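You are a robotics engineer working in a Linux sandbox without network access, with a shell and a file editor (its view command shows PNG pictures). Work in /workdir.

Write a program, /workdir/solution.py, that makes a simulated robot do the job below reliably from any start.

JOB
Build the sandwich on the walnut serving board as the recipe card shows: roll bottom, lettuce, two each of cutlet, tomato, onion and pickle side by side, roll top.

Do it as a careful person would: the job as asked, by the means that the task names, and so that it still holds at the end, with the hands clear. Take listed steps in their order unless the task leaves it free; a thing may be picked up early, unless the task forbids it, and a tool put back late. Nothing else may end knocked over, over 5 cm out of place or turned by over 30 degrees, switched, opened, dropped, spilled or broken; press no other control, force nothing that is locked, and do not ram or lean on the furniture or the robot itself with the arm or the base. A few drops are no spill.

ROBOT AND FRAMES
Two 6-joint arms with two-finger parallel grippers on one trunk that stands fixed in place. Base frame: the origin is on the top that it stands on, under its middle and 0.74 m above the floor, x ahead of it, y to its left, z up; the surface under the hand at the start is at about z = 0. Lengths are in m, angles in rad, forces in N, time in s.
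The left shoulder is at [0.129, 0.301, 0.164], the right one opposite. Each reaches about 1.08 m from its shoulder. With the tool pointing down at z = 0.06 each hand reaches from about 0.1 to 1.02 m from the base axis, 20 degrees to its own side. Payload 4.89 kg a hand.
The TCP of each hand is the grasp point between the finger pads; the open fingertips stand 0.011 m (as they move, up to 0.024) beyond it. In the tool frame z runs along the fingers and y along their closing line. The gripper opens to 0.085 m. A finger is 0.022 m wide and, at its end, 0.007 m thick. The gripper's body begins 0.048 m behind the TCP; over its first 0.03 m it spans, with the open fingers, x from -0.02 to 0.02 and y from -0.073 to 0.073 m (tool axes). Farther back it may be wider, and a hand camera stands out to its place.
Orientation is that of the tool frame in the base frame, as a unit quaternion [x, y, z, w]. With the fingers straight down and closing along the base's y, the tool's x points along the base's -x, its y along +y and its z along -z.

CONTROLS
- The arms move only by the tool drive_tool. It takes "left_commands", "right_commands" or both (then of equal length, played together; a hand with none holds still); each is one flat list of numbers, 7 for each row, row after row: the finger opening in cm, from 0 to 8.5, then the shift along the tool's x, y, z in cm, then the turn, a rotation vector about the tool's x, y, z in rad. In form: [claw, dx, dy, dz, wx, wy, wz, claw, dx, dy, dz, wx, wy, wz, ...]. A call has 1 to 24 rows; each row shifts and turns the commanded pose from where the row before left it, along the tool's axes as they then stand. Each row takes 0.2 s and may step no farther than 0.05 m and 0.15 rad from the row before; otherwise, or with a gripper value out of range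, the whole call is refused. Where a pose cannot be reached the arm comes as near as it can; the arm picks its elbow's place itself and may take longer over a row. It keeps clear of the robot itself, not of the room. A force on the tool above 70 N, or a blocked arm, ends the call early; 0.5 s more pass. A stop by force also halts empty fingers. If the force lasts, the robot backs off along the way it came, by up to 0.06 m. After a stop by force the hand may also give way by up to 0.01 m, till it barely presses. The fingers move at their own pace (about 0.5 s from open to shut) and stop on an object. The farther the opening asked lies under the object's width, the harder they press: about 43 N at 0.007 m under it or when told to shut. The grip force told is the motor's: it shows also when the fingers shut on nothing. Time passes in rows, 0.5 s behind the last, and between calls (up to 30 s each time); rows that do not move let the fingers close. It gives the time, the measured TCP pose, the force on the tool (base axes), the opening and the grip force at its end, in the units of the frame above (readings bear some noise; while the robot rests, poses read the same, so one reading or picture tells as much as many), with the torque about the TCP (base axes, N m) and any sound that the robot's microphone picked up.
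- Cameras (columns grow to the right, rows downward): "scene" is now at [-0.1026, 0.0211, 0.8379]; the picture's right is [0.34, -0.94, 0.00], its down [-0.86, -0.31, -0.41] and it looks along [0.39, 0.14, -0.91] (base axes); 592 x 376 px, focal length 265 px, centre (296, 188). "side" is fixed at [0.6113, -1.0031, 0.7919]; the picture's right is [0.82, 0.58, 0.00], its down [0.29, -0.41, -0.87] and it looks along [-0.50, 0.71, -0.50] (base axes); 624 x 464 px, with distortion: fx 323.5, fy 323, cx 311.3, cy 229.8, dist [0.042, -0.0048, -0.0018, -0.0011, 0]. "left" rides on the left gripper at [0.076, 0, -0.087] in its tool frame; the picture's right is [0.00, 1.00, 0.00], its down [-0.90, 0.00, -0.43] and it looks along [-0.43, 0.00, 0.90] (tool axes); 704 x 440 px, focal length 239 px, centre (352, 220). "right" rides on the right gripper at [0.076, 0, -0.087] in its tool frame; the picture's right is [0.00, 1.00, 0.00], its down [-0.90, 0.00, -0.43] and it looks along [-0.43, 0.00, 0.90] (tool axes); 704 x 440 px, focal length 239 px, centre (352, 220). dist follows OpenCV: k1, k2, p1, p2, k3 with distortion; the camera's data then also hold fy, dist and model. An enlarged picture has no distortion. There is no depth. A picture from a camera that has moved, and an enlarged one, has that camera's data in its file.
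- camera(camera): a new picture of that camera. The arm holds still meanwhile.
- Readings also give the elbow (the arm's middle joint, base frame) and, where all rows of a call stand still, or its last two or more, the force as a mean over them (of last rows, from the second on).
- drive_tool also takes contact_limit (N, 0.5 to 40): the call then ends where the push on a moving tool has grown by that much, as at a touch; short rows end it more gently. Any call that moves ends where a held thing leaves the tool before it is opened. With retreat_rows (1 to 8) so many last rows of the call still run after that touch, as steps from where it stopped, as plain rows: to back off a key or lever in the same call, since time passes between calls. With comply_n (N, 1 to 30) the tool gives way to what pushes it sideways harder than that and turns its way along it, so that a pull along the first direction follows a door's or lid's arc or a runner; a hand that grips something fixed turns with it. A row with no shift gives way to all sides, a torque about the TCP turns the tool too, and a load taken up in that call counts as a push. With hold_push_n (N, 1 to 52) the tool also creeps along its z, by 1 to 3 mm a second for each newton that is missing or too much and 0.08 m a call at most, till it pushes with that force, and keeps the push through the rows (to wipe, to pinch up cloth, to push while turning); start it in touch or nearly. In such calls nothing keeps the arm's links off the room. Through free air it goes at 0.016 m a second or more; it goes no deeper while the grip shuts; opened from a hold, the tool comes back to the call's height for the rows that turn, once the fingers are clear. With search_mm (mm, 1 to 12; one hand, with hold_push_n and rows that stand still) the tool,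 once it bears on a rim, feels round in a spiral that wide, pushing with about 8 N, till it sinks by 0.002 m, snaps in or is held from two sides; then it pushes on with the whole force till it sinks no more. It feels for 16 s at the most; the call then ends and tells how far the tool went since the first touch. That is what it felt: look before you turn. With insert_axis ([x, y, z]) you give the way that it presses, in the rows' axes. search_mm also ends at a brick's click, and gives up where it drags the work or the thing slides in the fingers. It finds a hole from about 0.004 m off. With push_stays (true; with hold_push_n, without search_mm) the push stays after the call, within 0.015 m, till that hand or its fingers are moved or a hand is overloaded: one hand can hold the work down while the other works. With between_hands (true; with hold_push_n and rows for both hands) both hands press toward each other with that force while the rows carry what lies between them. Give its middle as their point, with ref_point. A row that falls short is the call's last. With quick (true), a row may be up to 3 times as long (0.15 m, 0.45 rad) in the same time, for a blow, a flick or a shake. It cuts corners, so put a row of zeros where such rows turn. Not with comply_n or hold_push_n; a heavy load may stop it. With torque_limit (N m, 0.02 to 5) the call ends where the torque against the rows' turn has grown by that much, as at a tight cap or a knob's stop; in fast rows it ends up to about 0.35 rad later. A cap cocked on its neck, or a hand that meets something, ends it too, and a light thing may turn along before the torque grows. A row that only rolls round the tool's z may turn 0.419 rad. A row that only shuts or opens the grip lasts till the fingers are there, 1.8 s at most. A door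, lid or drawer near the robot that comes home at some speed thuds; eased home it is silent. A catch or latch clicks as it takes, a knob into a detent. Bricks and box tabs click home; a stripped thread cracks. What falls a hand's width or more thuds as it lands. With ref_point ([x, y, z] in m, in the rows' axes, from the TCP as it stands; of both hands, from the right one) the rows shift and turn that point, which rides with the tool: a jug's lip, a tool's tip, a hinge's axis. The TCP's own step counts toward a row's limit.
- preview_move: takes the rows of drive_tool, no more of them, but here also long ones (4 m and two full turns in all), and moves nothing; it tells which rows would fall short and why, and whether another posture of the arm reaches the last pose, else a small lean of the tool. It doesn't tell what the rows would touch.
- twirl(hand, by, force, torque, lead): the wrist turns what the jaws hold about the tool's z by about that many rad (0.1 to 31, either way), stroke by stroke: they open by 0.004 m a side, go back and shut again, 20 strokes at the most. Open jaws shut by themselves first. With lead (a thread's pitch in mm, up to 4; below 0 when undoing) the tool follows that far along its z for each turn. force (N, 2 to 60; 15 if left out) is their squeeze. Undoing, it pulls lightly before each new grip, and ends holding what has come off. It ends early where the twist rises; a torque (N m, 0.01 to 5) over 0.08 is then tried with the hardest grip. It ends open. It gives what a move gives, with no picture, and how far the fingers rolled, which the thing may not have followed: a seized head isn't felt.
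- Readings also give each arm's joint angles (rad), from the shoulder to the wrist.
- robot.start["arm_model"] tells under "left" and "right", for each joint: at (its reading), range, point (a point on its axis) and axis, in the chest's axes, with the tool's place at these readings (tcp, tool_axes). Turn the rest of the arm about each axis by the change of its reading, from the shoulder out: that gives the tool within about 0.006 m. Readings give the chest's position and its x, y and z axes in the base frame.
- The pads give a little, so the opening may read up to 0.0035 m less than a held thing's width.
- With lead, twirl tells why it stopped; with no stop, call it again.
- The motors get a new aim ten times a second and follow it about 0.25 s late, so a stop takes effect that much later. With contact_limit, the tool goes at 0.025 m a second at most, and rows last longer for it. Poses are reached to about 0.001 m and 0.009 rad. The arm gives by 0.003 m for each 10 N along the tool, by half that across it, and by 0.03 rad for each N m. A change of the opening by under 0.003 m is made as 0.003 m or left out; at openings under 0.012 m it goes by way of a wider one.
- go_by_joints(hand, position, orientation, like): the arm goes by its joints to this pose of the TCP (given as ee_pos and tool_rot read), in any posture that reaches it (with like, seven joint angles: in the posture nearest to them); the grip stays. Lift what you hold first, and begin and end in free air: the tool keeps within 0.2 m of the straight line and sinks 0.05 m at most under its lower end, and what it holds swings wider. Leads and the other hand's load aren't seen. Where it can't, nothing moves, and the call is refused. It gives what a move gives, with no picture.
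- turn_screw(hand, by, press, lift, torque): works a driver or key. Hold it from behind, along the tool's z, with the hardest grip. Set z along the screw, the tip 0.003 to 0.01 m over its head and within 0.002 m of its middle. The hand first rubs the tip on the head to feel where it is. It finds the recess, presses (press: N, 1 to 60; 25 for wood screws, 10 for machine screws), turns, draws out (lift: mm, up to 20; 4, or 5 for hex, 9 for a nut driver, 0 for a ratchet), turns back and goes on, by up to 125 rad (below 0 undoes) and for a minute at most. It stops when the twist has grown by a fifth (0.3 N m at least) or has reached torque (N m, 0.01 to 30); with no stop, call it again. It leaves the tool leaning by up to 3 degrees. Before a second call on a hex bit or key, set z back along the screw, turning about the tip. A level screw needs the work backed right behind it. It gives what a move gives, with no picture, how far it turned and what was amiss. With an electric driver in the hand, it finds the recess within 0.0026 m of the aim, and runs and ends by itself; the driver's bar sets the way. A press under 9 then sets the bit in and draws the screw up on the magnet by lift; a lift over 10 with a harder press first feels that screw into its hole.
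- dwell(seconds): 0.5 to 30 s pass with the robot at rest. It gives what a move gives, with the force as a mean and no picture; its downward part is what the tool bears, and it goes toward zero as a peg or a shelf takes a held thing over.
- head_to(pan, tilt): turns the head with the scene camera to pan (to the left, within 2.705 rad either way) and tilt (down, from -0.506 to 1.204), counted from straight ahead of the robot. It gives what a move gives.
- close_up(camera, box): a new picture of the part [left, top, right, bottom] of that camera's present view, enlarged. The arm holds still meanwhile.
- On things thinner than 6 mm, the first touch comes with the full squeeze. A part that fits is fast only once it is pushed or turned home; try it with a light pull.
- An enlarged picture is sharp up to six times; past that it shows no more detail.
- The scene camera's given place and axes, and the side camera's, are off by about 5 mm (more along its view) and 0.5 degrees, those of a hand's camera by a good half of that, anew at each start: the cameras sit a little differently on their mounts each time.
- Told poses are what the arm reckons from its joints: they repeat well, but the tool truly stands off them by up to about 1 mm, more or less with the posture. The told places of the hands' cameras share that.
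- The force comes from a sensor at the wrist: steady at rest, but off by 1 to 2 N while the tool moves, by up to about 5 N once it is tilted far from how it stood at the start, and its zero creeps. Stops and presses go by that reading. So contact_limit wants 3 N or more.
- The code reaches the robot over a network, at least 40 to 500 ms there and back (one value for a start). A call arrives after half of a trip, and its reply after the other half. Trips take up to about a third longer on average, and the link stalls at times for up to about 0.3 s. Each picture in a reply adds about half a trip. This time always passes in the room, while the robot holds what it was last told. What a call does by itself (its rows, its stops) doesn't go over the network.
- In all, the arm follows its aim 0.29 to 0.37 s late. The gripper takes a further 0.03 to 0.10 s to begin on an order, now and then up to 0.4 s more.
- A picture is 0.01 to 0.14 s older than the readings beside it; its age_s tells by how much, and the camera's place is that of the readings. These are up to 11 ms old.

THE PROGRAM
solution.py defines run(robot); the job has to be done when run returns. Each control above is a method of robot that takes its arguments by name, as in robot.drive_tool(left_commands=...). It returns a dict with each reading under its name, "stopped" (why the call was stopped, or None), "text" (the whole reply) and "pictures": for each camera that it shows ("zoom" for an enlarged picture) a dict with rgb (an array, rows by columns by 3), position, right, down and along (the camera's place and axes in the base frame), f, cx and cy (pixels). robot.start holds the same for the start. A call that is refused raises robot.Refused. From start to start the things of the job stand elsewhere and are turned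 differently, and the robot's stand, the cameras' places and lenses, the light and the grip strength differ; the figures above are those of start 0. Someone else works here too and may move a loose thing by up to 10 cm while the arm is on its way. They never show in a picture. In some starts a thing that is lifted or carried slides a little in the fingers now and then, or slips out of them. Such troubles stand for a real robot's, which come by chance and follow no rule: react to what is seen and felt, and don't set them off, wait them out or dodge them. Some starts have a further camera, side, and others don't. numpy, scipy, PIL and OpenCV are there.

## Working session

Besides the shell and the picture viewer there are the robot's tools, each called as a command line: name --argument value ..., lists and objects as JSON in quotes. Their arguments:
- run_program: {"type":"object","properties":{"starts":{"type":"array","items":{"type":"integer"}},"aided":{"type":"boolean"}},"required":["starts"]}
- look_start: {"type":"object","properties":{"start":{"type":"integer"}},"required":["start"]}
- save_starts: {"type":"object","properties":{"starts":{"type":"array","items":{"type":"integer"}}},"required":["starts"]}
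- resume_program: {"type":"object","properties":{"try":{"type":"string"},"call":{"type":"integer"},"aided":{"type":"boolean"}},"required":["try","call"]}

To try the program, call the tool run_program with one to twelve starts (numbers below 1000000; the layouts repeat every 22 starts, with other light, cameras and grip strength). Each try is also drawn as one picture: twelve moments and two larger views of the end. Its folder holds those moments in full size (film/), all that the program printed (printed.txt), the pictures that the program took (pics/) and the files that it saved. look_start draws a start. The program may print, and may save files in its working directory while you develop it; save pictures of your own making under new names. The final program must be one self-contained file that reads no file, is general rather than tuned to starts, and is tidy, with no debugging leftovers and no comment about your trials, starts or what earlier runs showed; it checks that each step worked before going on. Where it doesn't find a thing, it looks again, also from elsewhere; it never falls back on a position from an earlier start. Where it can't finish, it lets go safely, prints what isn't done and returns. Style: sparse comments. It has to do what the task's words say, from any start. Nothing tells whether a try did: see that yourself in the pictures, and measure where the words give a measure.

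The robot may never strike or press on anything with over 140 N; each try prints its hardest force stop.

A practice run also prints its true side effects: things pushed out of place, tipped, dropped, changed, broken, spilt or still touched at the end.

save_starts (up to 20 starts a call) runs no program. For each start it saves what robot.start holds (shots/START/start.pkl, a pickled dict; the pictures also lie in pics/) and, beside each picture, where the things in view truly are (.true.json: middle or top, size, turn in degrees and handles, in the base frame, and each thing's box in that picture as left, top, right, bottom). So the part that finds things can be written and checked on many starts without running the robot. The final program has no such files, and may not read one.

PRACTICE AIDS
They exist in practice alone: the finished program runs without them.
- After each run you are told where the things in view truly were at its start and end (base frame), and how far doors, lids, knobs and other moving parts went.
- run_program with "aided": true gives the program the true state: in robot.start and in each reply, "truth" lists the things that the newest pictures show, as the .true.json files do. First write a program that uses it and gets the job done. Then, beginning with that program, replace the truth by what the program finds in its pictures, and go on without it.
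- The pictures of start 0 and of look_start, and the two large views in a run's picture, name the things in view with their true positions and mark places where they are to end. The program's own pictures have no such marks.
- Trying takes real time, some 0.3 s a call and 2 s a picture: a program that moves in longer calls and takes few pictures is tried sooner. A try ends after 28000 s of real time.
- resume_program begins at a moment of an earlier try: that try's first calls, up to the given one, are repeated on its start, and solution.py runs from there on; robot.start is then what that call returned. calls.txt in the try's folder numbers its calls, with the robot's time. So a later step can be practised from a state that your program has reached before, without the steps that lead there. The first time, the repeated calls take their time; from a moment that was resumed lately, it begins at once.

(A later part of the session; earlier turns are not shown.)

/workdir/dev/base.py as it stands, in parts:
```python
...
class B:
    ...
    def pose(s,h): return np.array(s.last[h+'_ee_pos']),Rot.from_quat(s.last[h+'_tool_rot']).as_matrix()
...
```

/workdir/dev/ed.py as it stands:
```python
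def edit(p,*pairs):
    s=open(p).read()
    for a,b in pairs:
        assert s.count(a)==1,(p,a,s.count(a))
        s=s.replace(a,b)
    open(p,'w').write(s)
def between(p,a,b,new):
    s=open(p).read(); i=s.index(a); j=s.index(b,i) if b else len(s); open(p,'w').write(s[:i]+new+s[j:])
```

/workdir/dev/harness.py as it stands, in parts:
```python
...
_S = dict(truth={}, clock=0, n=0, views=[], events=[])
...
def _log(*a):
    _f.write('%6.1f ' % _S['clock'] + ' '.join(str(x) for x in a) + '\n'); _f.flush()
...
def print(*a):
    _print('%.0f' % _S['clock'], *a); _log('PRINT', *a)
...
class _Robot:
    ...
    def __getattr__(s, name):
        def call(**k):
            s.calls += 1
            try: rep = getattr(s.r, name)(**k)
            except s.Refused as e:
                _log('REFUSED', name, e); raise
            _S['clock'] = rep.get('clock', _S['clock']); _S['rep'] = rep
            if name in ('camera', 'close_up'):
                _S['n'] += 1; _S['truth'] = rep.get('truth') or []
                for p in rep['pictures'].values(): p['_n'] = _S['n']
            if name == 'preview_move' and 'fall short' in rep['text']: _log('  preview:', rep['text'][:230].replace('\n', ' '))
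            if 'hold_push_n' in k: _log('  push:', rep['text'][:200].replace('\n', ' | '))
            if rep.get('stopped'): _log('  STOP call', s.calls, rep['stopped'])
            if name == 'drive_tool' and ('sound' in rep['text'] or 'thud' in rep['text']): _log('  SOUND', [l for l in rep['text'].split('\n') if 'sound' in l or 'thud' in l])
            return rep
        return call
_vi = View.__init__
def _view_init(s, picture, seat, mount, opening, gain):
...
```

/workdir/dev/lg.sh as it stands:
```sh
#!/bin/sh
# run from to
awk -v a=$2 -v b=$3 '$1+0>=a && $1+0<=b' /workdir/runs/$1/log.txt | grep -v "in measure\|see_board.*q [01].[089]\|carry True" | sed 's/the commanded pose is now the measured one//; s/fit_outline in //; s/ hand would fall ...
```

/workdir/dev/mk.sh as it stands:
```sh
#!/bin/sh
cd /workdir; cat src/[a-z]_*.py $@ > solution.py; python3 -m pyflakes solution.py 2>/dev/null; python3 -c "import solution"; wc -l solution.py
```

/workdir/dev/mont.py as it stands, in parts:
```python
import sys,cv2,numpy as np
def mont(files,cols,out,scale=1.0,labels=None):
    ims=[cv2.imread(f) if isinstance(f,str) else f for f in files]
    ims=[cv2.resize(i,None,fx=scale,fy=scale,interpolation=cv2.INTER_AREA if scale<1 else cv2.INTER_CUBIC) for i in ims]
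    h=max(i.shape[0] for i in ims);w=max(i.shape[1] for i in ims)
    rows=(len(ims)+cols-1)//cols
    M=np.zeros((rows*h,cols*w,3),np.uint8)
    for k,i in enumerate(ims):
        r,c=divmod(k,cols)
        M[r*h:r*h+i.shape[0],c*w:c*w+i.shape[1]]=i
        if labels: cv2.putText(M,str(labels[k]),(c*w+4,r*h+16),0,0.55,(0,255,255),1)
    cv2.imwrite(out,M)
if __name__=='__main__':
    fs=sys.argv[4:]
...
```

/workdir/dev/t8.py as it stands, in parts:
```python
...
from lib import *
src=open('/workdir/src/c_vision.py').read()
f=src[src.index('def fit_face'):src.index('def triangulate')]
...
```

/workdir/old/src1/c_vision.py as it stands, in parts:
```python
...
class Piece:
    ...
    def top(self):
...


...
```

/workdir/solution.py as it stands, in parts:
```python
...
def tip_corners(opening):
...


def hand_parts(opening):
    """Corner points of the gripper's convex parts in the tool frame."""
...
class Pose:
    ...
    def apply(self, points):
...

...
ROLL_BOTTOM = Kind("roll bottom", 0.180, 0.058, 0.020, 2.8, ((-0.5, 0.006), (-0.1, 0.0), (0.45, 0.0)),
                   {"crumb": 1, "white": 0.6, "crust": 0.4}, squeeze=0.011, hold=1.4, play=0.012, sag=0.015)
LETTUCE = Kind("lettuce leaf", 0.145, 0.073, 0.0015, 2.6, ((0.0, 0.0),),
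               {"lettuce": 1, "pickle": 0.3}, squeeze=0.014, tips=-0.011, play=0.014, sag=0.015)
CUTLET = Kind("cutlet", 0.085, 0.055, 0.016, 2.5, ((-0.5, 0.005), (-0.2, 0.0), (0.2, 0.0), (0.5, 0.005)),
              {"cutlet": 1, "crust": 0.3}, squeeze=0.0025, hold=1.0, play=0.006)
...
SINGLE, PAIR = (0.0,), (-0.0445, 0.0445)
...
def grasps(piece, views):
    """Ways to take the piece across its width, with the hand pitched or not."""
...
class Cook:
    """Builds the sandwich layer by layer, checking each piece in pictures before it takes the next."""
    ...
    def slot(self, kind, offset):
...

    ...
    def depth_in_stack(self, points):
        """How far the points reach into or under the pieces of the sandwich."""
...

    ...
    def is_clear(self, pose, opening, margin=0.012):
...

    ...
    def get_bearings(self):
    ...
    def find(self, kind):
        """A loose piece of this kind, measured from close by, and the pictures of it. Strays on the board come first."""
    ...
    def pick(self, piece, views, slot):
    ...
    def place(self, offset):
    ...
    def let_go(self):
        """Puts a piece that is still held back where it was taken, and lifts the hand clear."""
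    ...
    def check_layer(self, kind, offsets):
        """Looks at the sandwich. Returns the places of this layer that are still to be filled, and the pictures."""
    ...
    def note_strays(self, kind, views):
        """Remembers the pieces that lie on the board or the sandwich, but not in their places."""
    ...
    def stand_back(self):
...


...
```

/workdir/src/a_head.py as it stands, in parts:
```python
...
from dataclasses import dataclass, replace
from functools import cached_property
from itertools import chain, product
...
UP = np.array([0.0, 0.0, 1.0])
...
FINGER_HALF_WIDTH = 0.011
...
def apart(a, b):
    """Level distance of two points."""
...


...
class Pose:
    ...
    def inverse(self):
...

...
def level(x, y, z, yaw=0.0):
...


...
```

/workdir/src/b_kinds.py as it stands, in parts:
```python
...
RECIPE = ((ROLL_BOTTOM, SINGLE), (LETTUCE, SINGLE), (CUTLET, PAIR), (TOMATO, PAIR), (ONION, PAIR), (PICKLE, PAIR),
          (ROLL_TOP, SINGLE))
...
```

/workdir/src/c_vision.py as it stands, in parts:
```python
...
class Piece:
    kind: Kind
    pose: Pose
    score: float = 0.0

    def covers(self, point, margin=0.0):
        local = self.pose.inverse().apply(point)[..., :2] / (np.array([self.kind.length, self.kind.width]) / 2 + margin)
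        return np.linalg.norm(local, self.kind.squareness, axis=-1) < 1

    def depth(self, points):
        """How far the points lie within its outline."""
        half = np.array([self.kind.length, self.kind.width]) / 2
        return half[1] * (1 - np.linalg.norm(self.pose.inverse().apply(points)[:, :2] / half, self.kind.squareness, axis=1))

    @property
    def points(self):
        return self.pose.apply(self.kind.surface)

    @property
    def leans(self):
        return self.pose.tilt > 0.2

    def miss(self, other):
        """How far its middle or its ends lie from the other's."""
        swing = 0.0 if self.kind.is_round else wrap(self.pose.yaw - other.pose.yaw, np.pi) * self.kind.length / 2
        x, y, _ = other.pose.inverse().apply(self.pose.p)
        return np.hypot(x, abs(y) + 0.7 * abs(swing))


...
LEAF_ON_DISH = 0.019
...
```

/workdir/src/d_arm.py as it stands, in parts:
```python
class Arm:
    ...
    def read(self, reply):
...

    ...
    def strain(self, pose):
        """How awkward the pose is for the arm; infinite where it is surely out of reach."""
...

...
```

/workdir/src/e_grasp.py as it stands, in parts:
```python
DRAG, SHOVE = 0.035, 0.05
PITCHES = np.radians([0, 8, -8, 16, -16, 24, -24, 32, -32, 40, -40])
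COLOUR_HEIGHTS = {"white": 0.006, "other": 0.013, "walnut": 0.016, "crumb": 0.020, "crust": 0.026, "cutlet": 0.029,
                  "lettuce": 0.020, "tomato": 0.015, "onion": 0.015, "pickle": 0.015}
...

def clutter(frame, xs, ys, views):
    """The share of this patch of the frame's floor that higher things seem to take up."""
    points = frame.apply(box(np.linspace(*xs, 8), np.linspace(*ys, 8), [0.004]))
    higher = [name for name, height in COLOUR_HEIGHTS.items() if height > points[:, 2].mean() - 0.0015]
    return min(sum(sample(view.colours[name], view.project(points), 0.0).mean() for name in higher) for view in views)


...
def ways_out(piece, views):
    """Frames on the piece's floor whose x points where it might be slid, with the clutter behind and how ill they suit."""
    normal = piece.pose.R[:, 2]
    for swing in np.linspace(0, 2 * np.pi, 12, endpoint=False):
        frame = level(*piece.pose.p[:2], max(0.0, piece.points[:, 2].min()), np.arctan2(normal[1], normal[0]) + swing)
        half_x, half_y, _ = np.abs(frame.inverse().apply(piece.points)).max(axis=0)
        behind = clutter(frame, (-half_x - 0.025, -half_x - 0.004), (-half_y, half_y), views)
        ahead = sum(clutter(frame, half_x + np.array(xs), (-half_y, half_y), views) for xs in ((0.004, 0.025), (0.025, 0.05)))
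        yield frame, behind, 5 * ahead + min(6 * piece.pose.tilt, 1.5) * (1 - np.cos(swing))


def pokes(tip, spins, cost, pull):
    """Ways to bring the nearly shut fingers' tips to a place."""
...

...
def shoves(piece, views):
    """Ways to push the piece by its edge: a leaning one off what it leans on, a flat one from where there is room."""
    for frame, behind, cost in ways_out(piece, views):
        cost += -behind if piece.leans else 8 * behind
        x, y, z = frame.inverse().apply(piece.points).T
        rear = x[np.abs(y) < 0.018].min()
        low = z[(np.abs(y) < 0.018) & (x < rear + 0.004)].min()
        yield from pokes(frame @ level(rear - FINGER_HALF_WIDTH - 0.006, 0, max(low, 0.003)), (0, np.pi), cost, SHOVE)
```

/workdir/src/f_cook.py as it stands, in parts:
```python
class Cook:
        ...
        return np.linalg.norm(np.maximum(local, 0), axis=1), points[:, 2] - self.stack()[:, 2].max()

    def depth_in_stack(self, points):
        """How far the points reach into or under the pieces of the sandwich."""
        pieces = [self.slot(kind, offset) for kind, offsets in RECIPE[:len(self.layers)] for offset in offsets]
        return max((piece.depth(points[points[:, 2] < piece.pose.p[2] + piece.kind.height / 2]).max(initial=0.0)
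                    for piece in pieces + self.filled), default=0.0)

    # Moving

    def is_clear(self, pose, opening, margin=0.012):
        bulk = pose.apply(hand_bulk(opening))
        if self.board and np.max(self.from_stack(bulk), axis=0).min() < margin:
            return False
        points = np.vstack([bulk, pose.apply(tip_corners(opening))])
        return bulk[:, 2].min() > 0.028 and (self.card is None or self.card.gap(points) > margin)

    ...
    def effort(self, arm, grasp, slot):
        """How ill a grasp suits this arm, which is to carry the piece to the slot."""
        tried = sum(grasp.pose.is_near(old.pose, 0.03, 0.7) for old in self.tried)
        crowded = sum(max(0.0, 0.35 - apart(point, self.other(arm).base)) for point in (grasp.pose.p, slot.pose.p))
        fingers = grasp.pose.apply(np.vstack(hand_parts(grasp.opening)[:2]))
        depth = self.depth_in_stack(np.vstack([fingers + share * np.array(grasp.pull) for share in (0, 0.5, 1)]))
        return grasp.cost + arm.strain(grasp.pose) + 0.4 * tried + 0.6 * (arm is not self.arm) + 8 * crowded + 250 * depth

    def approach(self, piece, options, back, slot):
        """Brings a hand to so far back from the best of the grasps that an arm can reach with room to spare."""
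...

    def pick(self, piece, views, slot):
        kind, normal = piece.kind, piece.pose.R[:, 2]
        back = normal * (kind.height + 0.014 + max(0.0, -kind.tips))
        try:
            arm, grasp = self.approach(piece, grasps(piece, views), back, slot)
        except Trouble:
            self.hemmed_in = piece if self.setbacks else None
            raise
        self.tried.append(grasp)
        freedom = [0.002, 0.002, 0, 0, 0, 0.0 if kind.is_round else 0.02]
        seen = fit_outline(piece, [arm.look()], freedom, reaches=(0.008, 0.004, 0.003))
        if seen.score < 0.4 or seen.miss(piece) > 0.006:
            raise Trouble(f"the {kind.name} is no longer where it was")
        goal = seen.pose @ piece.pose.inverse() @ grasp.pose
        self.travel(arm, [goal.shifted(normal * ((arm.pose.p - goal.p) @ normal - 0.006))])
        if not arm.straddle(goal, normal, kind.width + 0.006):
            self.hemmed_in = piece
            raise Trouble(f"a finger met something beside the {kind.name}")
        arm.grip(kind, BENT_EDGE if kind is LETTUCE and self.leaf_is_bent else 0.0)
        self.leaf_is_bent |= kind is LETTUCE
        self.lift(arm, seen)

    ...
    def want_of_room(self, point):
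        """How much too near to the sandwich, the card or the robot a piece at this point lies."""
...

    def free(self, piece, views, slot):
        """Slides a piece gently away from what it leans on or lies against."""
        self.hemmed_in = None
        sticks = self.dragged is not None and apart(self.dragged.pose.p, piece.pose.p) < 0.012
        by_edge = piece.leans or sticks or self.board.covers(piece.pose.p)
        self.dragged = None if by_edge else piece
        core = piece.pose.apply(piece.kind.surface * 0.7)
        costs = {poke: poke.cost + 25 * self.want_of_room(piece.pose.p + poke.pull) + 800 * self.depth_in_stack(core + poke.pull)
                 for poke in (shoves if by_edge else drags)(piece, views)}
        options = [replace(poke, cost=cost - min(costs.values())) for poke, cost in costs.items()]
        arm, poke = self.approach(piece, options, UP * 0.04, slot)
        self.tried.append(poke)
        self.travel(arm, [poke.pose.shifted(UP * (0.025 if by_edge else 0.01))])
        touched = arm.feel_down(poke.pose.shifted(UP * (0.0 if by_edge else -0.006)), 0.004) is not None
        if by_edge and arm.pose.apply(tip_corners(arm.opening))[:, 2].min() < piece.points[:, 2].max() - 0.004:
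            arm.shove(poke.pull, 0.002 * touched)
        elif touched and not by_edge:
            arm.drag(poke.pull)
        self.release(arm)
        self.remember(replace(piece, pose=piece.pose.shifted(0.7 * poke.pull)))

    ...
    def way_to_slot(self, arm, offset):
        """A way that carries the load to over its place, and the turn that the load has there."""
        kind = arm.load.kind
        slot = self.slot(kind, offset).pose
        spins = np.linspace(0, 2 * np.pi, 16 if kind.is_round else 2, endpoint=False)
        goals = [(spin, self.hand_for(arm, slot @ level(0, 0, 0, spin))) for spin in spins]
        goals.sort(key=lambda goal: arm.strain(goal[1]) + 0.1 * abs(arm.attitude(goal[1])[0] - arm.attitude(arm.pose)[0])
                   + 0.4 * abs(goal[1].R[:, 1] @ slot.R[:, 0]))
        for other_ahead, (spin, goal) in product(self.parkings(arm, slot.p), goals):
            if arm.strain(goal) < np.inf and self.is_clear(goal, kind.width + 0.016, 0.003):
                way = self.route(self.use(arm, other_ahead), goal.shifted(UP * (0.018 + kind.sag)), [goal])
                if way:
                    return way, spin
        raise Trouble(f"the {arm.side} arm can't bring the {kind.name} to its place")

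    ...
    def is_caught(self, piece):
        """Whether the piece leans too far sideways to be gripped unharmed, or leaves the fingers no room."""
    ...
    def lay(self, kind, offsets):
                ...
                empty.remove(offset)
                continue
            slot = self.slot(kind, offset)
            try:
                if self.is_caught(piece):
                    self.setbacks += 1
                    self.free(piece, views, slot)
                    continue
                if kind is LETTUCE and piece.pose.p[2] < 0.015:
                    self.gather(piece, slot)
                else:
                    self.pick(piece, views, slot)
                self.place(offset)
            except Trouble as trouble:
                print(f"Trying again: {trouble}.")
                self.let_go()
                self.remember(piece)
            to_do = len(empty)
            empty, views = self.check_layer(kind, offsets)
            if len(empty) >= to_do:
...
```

View /workdir/dev/m1.png

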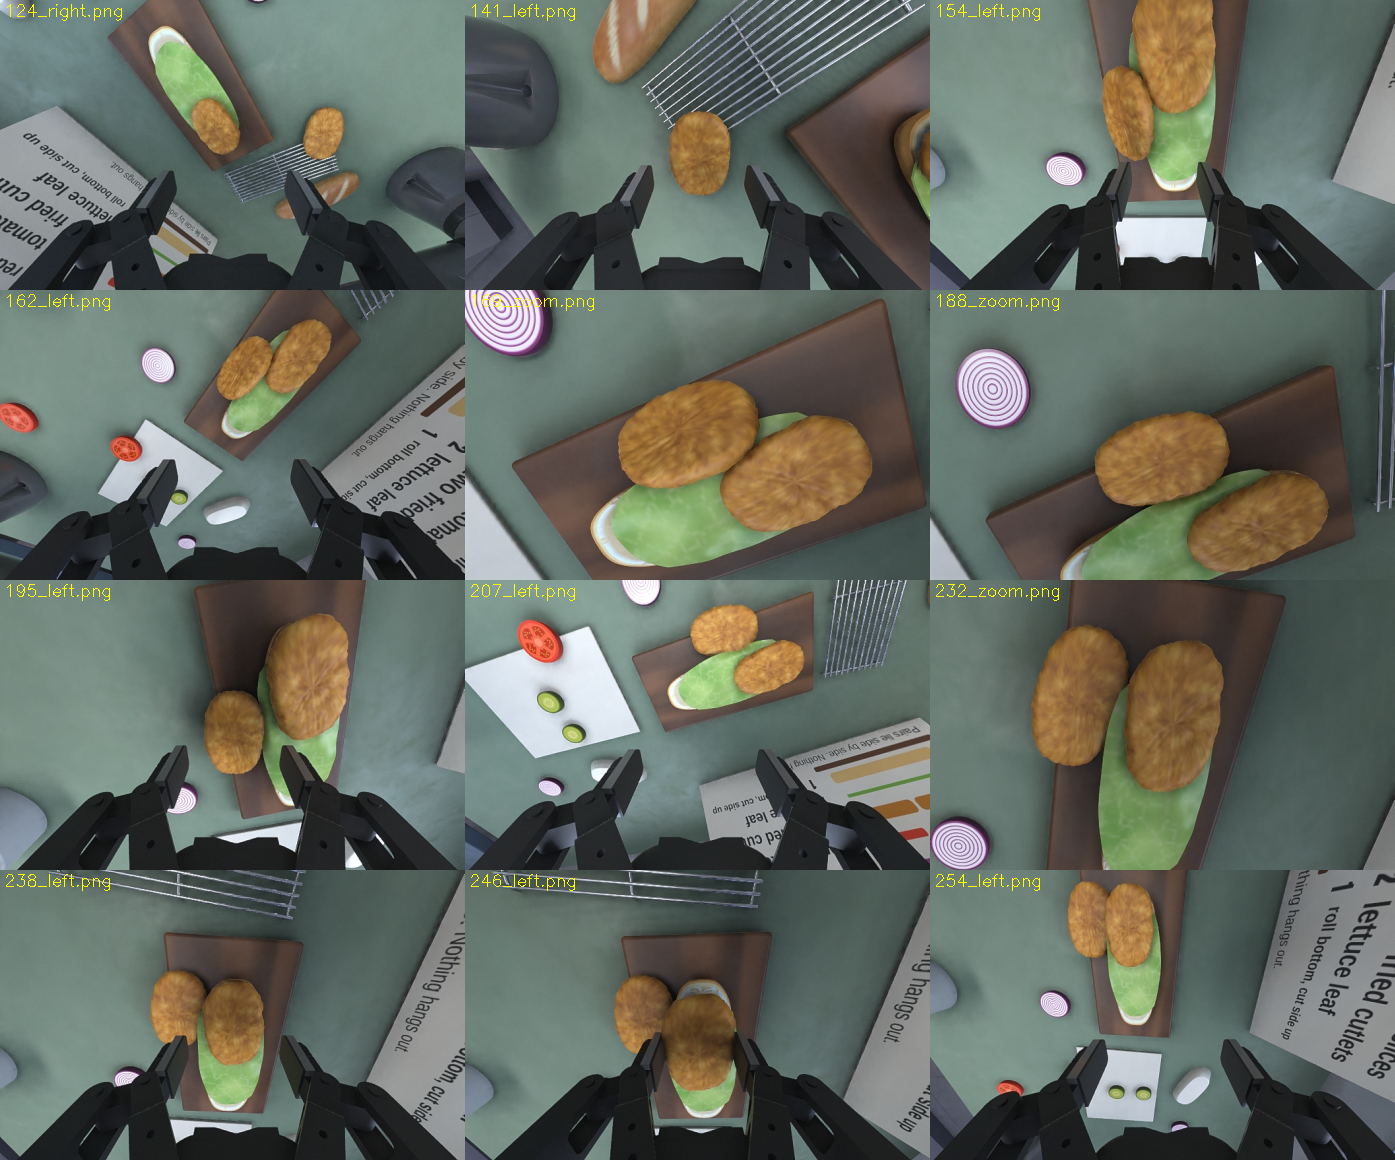

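View /workdir/dev/m2.png

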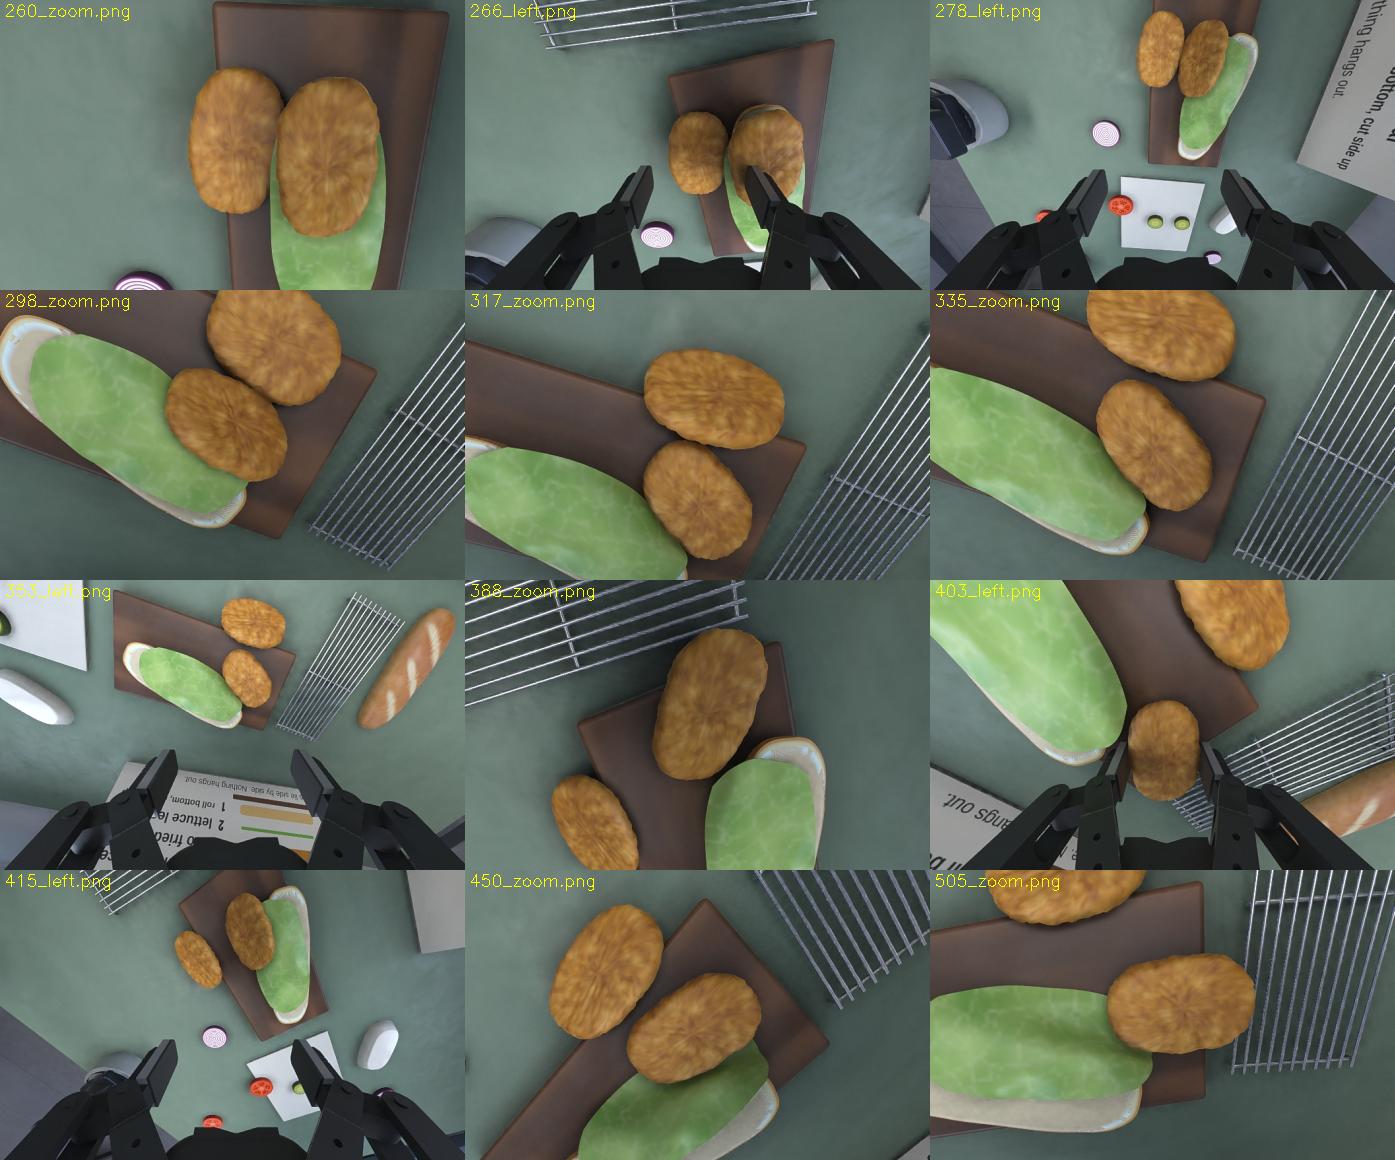

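```bash
cd /workdir; awk '$2>195 && $2<235' runs/042_start122/calls.txt | tr '\n' ';'; cat > dev/exp11.py <<'EOF'

def _exp(robot):
    c = Cook(robot); c.get_bearings(); c.layers = [ROLL_BOTTOM, LETTUCE]
    empty, views = c.check_layer(CUTLET, PAIR); c.sightings = []; c.note_strays(CUTLET, views); c.fallen = CUTLET
    piece, views = c.find(CUTLET)
    for g in sorted(grasps(piece, views), key=lambda g: g.cost)[:8]:
        print('cost %.2f open %.3f depth %.4f clear %s' % (g.cost, g.opening, c.depth_in_stack(g.pose.apply(np.vstack(hand_parts(g.opening)[:2]))), c.is_clear(g.pose, g.opening, 0.006)), g.pose.apply(tip_corners(g.opening))[:, 2].min().round(4))
    try:
        c.pick(piece, views, c.slot(CUTLET, empty[0])); c.place(empty[0]); print(c.check_layer(CUTLET, PAIR)[0])
    except Trouble as t: print(t); c.let_go()
    c.stand_back()
_real_run = _exp
EOF
cp solution.py old/clean_042.py; dev/mk.sh dev/harness.py dev/exp11.py; rm -f log.txt
```

```text
96 196.8 s drive_tool;97 197.2 s preview_move;98 199.6 s drive_tool;99 200.1 s camera;100 202.5 s drive_tool;101 203.0 s camera;102 204.3 s preview_move;103 208.0 s drive_tool;104 211.6 s drive_tool;105 212.1 s preview_move;106 217.1 s drive_tool;107 217.6 s camera;108 218.4 s close_up;109 220.6 s drive_tool;110 221.1 s camera;111 221.9 s close_up;112 224.2 s preview_move;113 228.2 s drive_tool;114 228.6 s camera;115 230.6 s drive_tool;1520 solution.py
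```

```bash
cd /workdir; sed -n 116,139p runs/042_start122/calls.txt | tr '\n' ';'
```

```text
116 235.0 s drive_tool;117 236.5 s drive_tool;118 238.0 s dwell;119 239.5 s dwell;120 241.0 s drive_tool;121 242.5 s drive_tool;122 244.3 s drive_tool;123 244.9 s preview_move;124 248.2 s drive_tool;125 248.7 s camera;126 250.4 s dwell;127 251.9 s dwell;128 253.4 s dwell;129 255.0 s drive_tool;130 257.0 s drive_tool;131 257.6 s preview_move;132 260.2 s drive_tool;133 260.8 s camera;134 263.2 s drive_tool;135 263.7 s camera;136 265.3 s preview_move;137 267.8 s drive_tool;138 268.2 s camera;139 268.9 s close_up;
```

resume_program --try "042_start122" --call 130 --aided true

```text
start 122: the program ran to its end; ended at 346 s after 47 calls; force stops 0; side effects: none; picture: runs/043_start122/film.png
truly, at the start (base frame, m): roll bottom middle [0.271, 0.46, 0.01], turned 24.0 degrees; lettuce leaf middle [0.475, -0.206, 0.019], its own corners [[0.476, -0.141, 0.017], [0.425, -0.245, 0.018], [0.474, -0.269, 0.018], [0.526, -0.166, 0.017]], 100% lying open; fried cutlet middle [0.213, 0.201, 0.019], turned -38.0 degrees; fried cutlet middle [0.463, 0.156, 0.008], turned 12.0 degrees; tomato slice middle [0.231, -0.185, 0.011], turned 138.0 degrees; tomato slice middle [0.061, -0.246, 0.005], turned -50.0 degrees; red onion slice middle [0.212, -0.025, 0.005], turned 138.0 degrees; red onion slice middle [0.467, -0.368, 0.005], turned 164.0 degrees; pickle chip middle [0.368, -0.231, 0.011], turned 103.0 degrees; pickle chip middle [0.307, -0.231, 0.011], turned 154.0 degrees; roll top middle [0.268, 0.344, 0.013], turned 4.0 degrees; walnut serving board middle [0.35, 0.05, 0.008], turned -90.0 degrees; recipe card middle [0.64, 0.159, 0.133],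 turned -85.0 degrees; small draining rack middle [0.304, 0.242, 0.007], turned -95.0 degrees; upturned relish dish middle [0.475, -0.206, 0.01], turned -116.0 degrees; white prep mat middle [0.313, -0.229, 0.003], turned -92.0 degrees
truly, at the end (base frame, m): roll bottom middle [0.358, 0.05, 0.026], turned -90.0 degrees; lettuce leaf middle [0.357, 0.053, 0.037], its own corners [[0.327, 0.11, 0.037], [0.332, -0.005, 0.038], [0.387, -0.003, 0.038], [0.384, 0.112, 0.037]], 100% lying open; fried cutlet middle [0.31, 0.047, 0.035], turned -4.0 degrees; fried cutlet middle [0.358, 0.097, 0.045], turned 5.0 degrees; tomato slice middle [0.231, -0.185, 0.011], turned 138.0 degrees; tomato slice middle [0.061, -0.246, 0.005], turned -50.0 degrees; red onion slice middle [0.212, -0.025, 0.005], turned 138.0 degrees; red onion slice middle [0.467, -0.368, 0.005], turned 164.0 degrees; pickle chip middle [0.368, -0.231, 0.011], turned 103.0 degrees; pickle chip middle [0.307, -0.231, 0.011], turned 154.0 degrees; roll top middle [0.268, 0.344, 0.013], turned 4.0 degrees; walnut serving board middle [0.354, 0.05, 0.008], turned -90.0 degrees
311 cost 1.29 open 0.071 depth 0.0000 clear True 0.0096
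311 cost 1.29 open 0.071 depth 0.0000 clear True 0.0096
311 cost 1.71 open 0.071 depth 0.0000 clear True 0.0096
311 cost 1.71 open 0.071 depth 0.0000 clear True 0.0119
311 cost 1.71 open 0.071 depth 0.0000 clear True 0.0119
311 cost 1.71 open 0.071 depth 0.0000 clear True 0.0096
311 cost 2.13 open 0.071 depth 0.0000 clear False 0.0095
311 cost 2.13 open 0.071 depth 0.0000 clear True 0.0117
334 the cutlet slipped from the fingers
```

```bash
cd /workdir; dev/lg.sh 043_start122 295 350 170 | grep -v "spot_near"; ls runs/043_start122/pics/*.png | wc -l; python3 dev/lib.py 043_start122 $(grep -o "pick \[[0-9]*\]" runs/043_start122/log.txt | tail -1 | tr -dc 0-9 | awk '{print $1, $1+1}')
```

```text
 297.0    measure in inspect [6, 5] serving board [348.  51.   8.] yaw 90 tilt 0.0 q 0.97 | err [-1.5  0.6  0. ] dyaw -0.0 true tilt 0
 297.0 check_layer call 18 cutlet 
 303.4    check_layer [7, 8] cutlet [357.   1.  33.] yaw 76 tilt 6.7 q 0.27 | err [ 47.3 -46.2  -3.4] dyaw -9.5 true tilt 38
 303.4    check_layer [7, 8] cutlet [352.  97.  46.] yaw 92 tilt 2.7 q 0.89 | err [-1.   0.4  0.6] dyaw -3.1 true tilt 0
 303.4    check_layer empty [-0.0445] misses [5.0]
 303.4 find call 23 cutlet
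 310.9    measure in inspect [10, 12] cutlet [309.  48.  36.] yaw 87 tilt 36.9 q 1.00 | err [-0.9  0.6  0.5] dyaw 1.7 true tilt 38
 310.9 PRINT cost 1.29 open 0.071 depth 0.0000 clear True 0.0096
 310.9 PRINT cost 1.29 open 0.071 depth 0.0000 clear True 0.0096
 310.9 PRINT cost 1.71 open 0.071 depth 0.0000 clear True 0.0096
 310.9 PRINT cost 1.71 open 0.071 depth 0.0000 clear True 0.0119
 310.9 PRINT cost 1.71 open 0.071 depth 0.0000 clear True 0.0119
 310.9 PRINT cost 1.71 open 0.071 depth 0.0000 clear True 0.0096
 310.9 PRINT cost 2.13 open 0.071 depth 0.0000 clear False 0.0095
 310.9 PRINT cost 2.13 open 0.071 depth 0.0000 clear True 0.0117
 310.9 pick call 30   
 317.4    approach left open 0.071 cost 1.29 tool tilt 37 twist -0.68 at [0.3001 0.0469 0.0485]
 317.4    pick [13] cutlet [310.  49.  37.] yaw 88 tilt 36.9 q 0.88 | err [-0.4  1.6  0.9] dyaw 2.6 true tilt 38
 324.4    feel_down touch None off [-0.1  0.  -0.4]
 325.9    set_opening 0.0525 -> 0.0536 force 1.50 fz 1.5
 327.3    holds_with 1.0 True last 1.4
 334.4    holds_with 0.25 False last 0.1
 334.4 PRINT the cutlet slipped from the fingers
 334.4 let_go call 42
 336.0    set_opening 0.0625 -> 0.0632 force 0.10 fz 1.2
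 338.1 stand_back call 44
 346.0 real 98 cpu 10 calls 47
14
```

View /workdir/dev/m1.png

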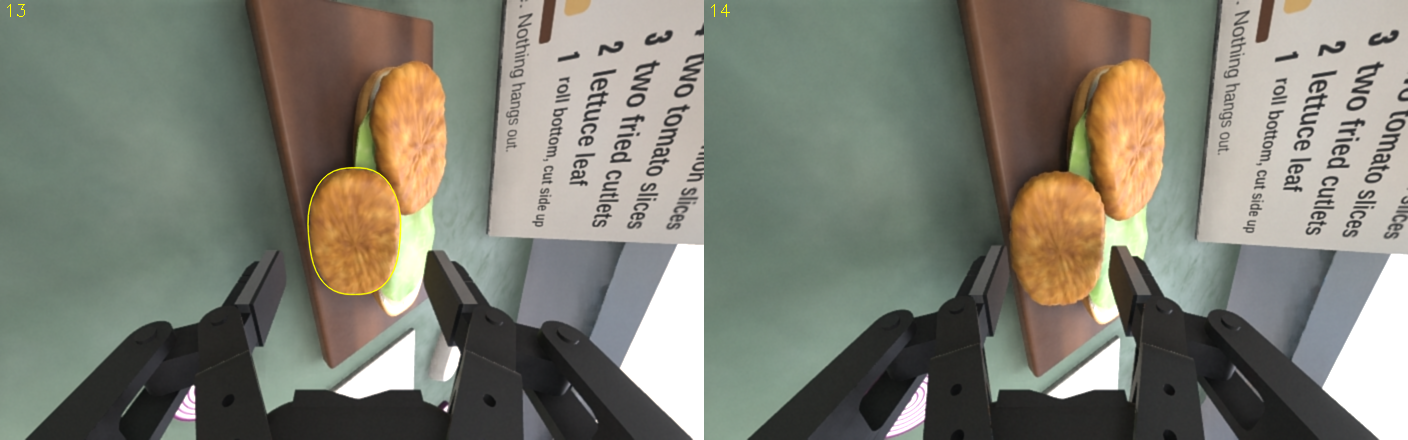

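```bash
cd /workdir; cat > /tmp/e.py <<'EOF'
exec(open('dev/ed.py').read())
between('src/f_cook.py','    def depth_in_stack(self, points):','    # Moving','''    def sandwich(self):
        """The pieces laid so far."""
        return self.filled + [self.slot(kind, offset) for kind, offsets in RECIPE[:len(self.layers)] for offset in offsets]

''')
edit('src/f_cook.py',
('''        fingers = grasp.pose.apply(np.vstack(hand_parts(grasp.opening)[:2]))
        depth = self.depth_in_stack(np.vstack([fingers + share * np.array(grasp.pull) for share in (0, 0.5, 1)]))
        return grasp.cost + arm.strain(grasp.pose) + 0.4 * tried + 0.6 * (arm is not self.arm) + 8 * crowded + 250 * depth
''','''        return grasp.cost + arm.strain(grasp.pose) + 0.4 * tried + 0.6 * (arm is not self.arm) + 8 * crowded
'''),
('''    def pick(self, piece, views, slot):
''','''    def safe_grasps(self, piece, views):
        """The grasps whose fingers, less open if need be, keep off the board and the sandwich."""
        kind, safe = piece.kind, []
        solids = [] if kind is LETTUCE else [self.board, *self.sandwich()]
        for grasp in grasps(piece, views):
            for opening in (grasp.opening, kind.width + LEAST_SPARE):
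                if intrusion(grasp.pose.apply(np.vstack([fingers(opening), fingers(kind.width)])), solids) < 0.002:
                    safe.append(replace(grasp, opening=opening))
                    break
        return safe

    def pick(self, piece, options, slot):
'''),
('self.approach(piece, grasps(piece, views), back, slot)','self.approach(piece, options, back, slot)'),
('kind.width + 0.006):','kind.width + LEAST_SPARE):'),
('''        core = piece.pose.apply(piece.kind.surface * 0.7)
        costs = {poke: poke.cost + 25 * self.want_of_room(piece.pose.p + poke.pull) + 800 * self.depth_in_stack(core + poke.pull)
                 for poke in (shoves if by_edge else drags)(piece, views)}
        options = [replace(poke, cost=cost - min(costs.values())) for poke, cost in costs.items()]
        arm, poke = self.approach(piece, options, UP * 0.04, slot)
''','''        arm, poke = self.approach(piece, self.safe_pokes(piece, (shoves if by_edge else drags)(piece, views)), UP * 0.04, slot)
'''),
('''    def free(self, piece, views, slot):
''','''    def safe_pokes(self, piece, options):
        """The pokes that bring neither the fingers nor the piece against the sandwich, rated by where it ends."""
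        solids, core, costs = self.sandwich(), piece.pose.apply(piece.kind.surface * 0.7), {}
        for poke in options:
            swept = [poke.pose.apply(fingers(poke.opening)) + share * poke.pull for share in (0, 0.5, 1)]
            if intrusion(np.vstack([*swept, core + poke.pull]), solids) < 0.002:
                costs[poke] = poke.cost + 25 * self.want_of_room(piece.pose.p + poke.pull)
        least = min(costs.values(), default=0.0)
        return [replace(poke, cost=cost - least) for poke, cost in costs.items()]

    def free(self, piece, views, slot):
'''),
('''            slot = self.slot(kind, offset)
            try:
                if self.is_caught(piece):
''','''            slot, options = self.slot(kind, offset), self.safe_grasps(piece, views)
            try:
                if not options or self.is_caught(piece):
'''),
('piece.pose.p[2] < 0.015:','piece.pose.p[2] < LEAF_ON_DISH - 0.001:'),
('self.pick(piece, views, slot)','self.pick(piece, options, slot)'))
between('src/c_vision.py','    def depth(self, points):','    @property\n    def points','''    def depth(self, points):
        """How far the points lie within its outline and under its top."""
        half = np.array([self.kind.length, self.kind.width]) / 2
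        local = self.pose.inverse().apply(points)
        inward = half[1] * (1 - np.linalg.norm(local[:, :2] / half, self.kind.squareness, axis=1))
        return np.minimum(inward, self.kind.height / 2 - local[:, 2])

''')
edit('src/e_grasp.py',
('DRAG, SHOVE = 0.035, 0.05\n','DRAG, SHOVE = 0.035, 0.05\nLEAST_SPARE = 0.006\n'),
('''def clutter(frame''','''@lru_cache
def fingers(opening):
    """Points on the edges of the two fingers, in the tool frame."""
    corners = np.array(hand_parts(opening)[:2]).reshape(2, 3, 4, 3)
    return np.concatenate([corners, (2 * corners[:, 1:2] + corners[:, 2:]) / 3], axis=1).reshape(-1, 3)


def intrusion(points, pieces):
    return max((piece.depth(points).max() for piece in pieces), default=0.0)


def clutter(frame'''),
('np.linspace(0, 2 * np.pi, 12, endpoint=False):\n        frame = level(*piece','np.linspace(0, 2 * np.pi, 36, endpoint=False):\n        frame = level(*piece'),
('''        yield from pokes(frame @ level(rear - FINGER_HALF_WIDTH - 0.006, 0, max(low, 0.003)), (0, np.pi), cost, SHOVE)
''','''        for spin, gap in ((0.0, 0.017), (np.pi / 2, 0.026)):
            tip = frame @ level(rear - gap, 0, max(low, 0.003))
            yield from pokes(tip, (spin, spin + np.pi), cost + 0.2 * spin, gap + SHOVE)
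'''))
edit('src/e_grasp.py',('DRAG, SHOVE = 0.035, 0.05','DRAG, SHOVE = 0.035, 0.033'))
edit('src/a_head.py',('import cached_property','import cached_property, lru_cache'))
EOF
python3 /tmp/e.py; sed -n '/^def ways_out/,$p' src/e_grasp.py
```

```text
def ways_out(piece, views):
    """Frames on the piece's floor whose x points where it might be slid, with the clutter behind and how ill they suit."""
    normal = piece.pose.R[:, 2]
    for swing in np.linspace(0, 2 * np.pi, 36, endpoint=False):
        frame = level(*piece.pose.p[:2], max(0.0, piece.points[:, 2].min()), np.arctan2(normal[1], normal[0]) + swing)
        half_x, half_y, _ = np.abs(frame.inverse().apply(piece.points)).max(axis=0)
        behind = clutter(frame, (-half_x - 0.025, -half_x - 0.004), (-half_y, half_y), views)
        ahead = sum(clutter(frame, half_x + np.array(xs), (-half_y, half_y), views) for xs in ((0.004, 0.025), (0.025, 0.05)))
        yield frame, behind, 5 * ahead + min(6 * piece.pose.tilt, 1.5) * (1 - np.cos(swing))


def pokes(tip, spins, cost, pull):
    """Ways to bring the nearly shut fingers' tips to a place."""
    opening = 0.014
    for spin, pitch in product(spins, PITCHES[:9]):
        pose = tip @ level(0, 0, FINGER_HALF_WIDTH * abs(np.sin(pitch)), spin) @ leaning(0, pitch)
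        yield Grasp(pose @ hand_down(0, 0, fingertip(opening)), opening, cost + 3 * abs(pitch), pull * tip.R[:, 0])


def drags(piece, views):
    """Ways to set the fingertips on top of the piece and drag it to free ground."""
    top = piece.pose.p + piece.pose.R[:, 2] * piece.kind.height / 2
    for frame, behind, cost in ways_out(piece, views):
        yield from pokes(Pose(top, frame.R), np.arange(4) * np.pi / 2, cost - behind, DRAG)


def shoves(piece, views):
    """Ways to push the piece by its edge: a leaning one off what it leans on, a flat one from where there is room."""
    for frame, behind, cost in ways_out(piece, views):
        cost += -behind if piece.leans else 8 * behind
        x, y, z = frame.inverse().apply(piece.points).T
        rear = x[np.abs(y) < 0.018].min()
        low = z[(np.abs(y) < 0.018) & (x < rear + 0.004)].min()
        for spin, gap in ((0.0, 0.017), (np.pi / 2, 0.026)):
            tip = frame @ level(rear - gap, 0, max(low, 0.003))
            yield from pokes(tip, (spin, spin + np.pi), cost + 0.2 * spin, gap + SHOVE)
```

```bash
cd /workdir; cat > /tmp/e.py <<'EOF'
exec(open('dev/ed.py').read())
edit('src/e_grasp.py',('DRAG, SHOVE = 0.035, 0.033','DRAG, SHOVE = 0.035, 0.052'),('gap + SHOVE)','SHOVE)'),
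('''    corners = np.array(hand_parts(opening)[:2]).reshape(2, 3, 4, 3)
    return np.concatenate([corners, (2 * corners[:, 1:2] + corners[:, 2:]) / 3], axis=1).reshape(-1, 3)
''','''    tips, middles, roots = np.array(hand_parts(opening)[:2]).reshape(2, 3, 4, 3).swapaxes(0, 1)
    points = np.reshape([tips, middles, (2 * middles + roots) / 3, roots], (-1, 3))
    return np.vstack([points, points * [0, 1, 1]])
'''))
edit('dev/harness.py',("""                for p in rep['pictures'].values(): p['_n'] = _S['n']
""","""                for p in rep['pictures'].values(): p['_n'] = _S['n']
                for t in _S['truth']:
                    if t['name'] in ('roll bottom', 'lettuce leaf', 'walnut serving board'):
                        old = _S.get(t['name'])
                        if old is None or apart(old, t['centre']) > 0.002:
                            _S[t['name']] = t['centre']
                            if old is not None and apart(old, t['centre']) < 0.06: _log('MOVED', t['name'], (1000 * (np.array(t['centre']) - old)).round())
"""))
EOF
python3 /tmp/e.py; dev/mk.sh dev/harness.py dev/exp10.py; rm -f log.txt
```

```text
1554 solution.py
```

resume_program --try "042_start122" --call 130 --aided true

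```text
start 122: the program ran to its end; ended at 1107 s after 423 calls; force stops 0; side effects: none; picture: runs/044_start122/film.png
truly, at the start (base frame, m): roll bottom middle [0.271, 0.46, 0.01], turned 24.0 degrees; lettuce leaf middle [0.475, -0.206, 0.019], its own corners [[0.476, -0.141, 0.017], [0.425, -0.245, 0.018], [0.474, -0.269, 0.018], [0.526, -0.166, 0.017]], 100% lying open; fried cutlet middle [0.213, 0.201, 0.019], turned -38.0 degrees; fried cutlet middle [0.463, 0.156, 0.008], turned 12.0 degrees; tomato slice middle [0.231, -0.185, 0.011], turned 138.0 degrees; tomato slice middle [0.061, -0.246, 0.005], turned -50.0 degrees; red onion slice middle [0.212, -0.025, 0.005], turned 138.0 degrees; red onion slice middle [0.467, -0.368, 0.005], turned 164.0 degrees; pickle chip middle [0.368, -0.231, 0.011], turned 103.0 degrees; pickle chip middle [0.307, -0.231, 0.011], turned 154.0 degrees; roll top middle [0.268, 0.344, 0.013], turned 4.0 degrees; walnut serving board middle [0.35, 0.05, 0.008], turned -90.0 degrees; recipe card middle [0.64, 0.159, 0.133], turned -85.0 degrees; small draining rack middle [0.304, 0.242, 0.007], turned -95.0 degrees; upturned relish dish middle [0.475, -0.206, 0.01], turned -116.0 degrees; white prep mat middle [0.313, -0.229, 0.003], turned -92.0 degrees
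truly, at the end (base frame, m): roll bottom middle [0.354, 0.051, 0.026], turned -91.0 degrees; lettuce leaf middle [0.356, 0.054, 0.037], its own corners [[0.325, 0.111, 0.038], [0.331, -0.005, 0.037], [0.385, -0.002, 0.038], [0.381, 0.114, 0.037]], 100% lying open; fried cutlet middle [0.348, 0.007, 0.045], turned -178.0 degrees; fried cutlet middle [0.356, 0.099, 0.045], turned 4.0 degrees; tomato slice middle [0.231, -0.185, 0.011], turned 138.0 degrees; tomato slice middle [0.061, -0.246, 0.005], turned -50.0 degrees; red onion slice middle [0.212, -0.025, 0.005], turned 138.0 degrees; red onion slice middle [0.467, -0.368, 0.005], turned 164.0 degrees; pickle chip middle [0.368, -0.231, 0.011], turned 103.0 degrees; pickle chip middle [0.307, -0.231, 0.011], turned 154.0 degrees; roll top middle [0.268, 0.344, 0.013], turned 4.0 degrees; walnut serving board middle [0.35, 0.05, 0.008], turned -90.0 degrees
1099 the cutlet couldn't be laid
```

resume_program --try "036_start18" --call 163 --aided true

```text
start 18: the program ran to its end; ended at 544 s after 179 calls; force stops 0; side effects: none; picture: runs/045_start18/film.png
truly, at the start (base frame, m): roll bottom middle [0.287, 0.348, 0.01], turned 25.0 degrees; lettuce leaf middle [0.449, -0.333, 0.019], its own corners [[0.433, -0.27, 0.017], [0.411, -0.383, 0.018], [0.465, -0.394, 0.018], [0.488, -0.281, 0.017]], 100% lying open; fried cutlet middle [0.215, 0.074, 0.021], turned 5.0 degrees; fried cutlet middle [0.407, 0.124, 0.016], turned -92.0 degrees; tomato slice middle [0.07, -0.181, 0.005], turned -108.0 degrees; tomato slice middle [0.224, -0.06, 0.005], turned 111.0 degrees; red onion slice middle [0.435, -0.473, 0.005], turned -54.0 degrees; red onion slice middle [0.345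, -0.306, 0.011], turned 82.0 degrees; pickle chip middle [0.211, -0.552, 0.005], turned -142.0 degrees; pickle chip middle [0.247, -0.16, 0.005], turned 119.0 degrees; roll top middle [0.304, 0.21, 0.013], turned 175.0 degrees; walnut serving board middle [0.367, -0.111, 0.008], turned -97.0 degrees; recipe card middle [0.64, -0.058, 0.133], turned -93.0 degrees; white prep mat middle [0.29, -0.375, 0.003], turned -90.0 degrees; small draining rack middle [0.29, 0.087, 0.007], turned -85.0 degrees
truly, at the end (base frame, m): roll bottom middle [0.365, -0.112, 0.026], turned -98.0 degrees; lettuce leaf middle [0.365, -0.11, 0.037], its own corners [[0.343, -0.048, 0.038], [0.331, -0.163, 0.037], [0.385, -0.169, 0.037], [0.399, -0.054, 0.037]], 100% lying open; fried cutlet middle [0.371, -0.07, 0.045], turned -6.0 degrees; fried cutlet middle [0.361, -0.155, 0.045], turned -6.0 degrees; tomato slice middle [0.07, -0.181, 0.005], turned -108.0 degrees; tomato slice middle [0.224, -0.06, 0.005], turned 111.0 degrees; red onion slice middle [0.435, -0.473, 0.005], turned -54.0 degrees; red onion slice middle [0.345, -0.306, 0.011], turned 82.0 degrees; pickle chip middle [0.211, -0.552, 0.005], turned -142.0 degrees; pickle chip middle [0.247, -0.16, 0.005], turned 119.0 degrees; roll top middle [0.304, 0.21, 0.013], turned 175.0 degrees; walnut serving board middle [0.367, -0.111, 0.008], turned -97.0 degrees; fork cup middle [0.17, 0.975, 0.043], turned -90.0 degrees
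536 laid
```

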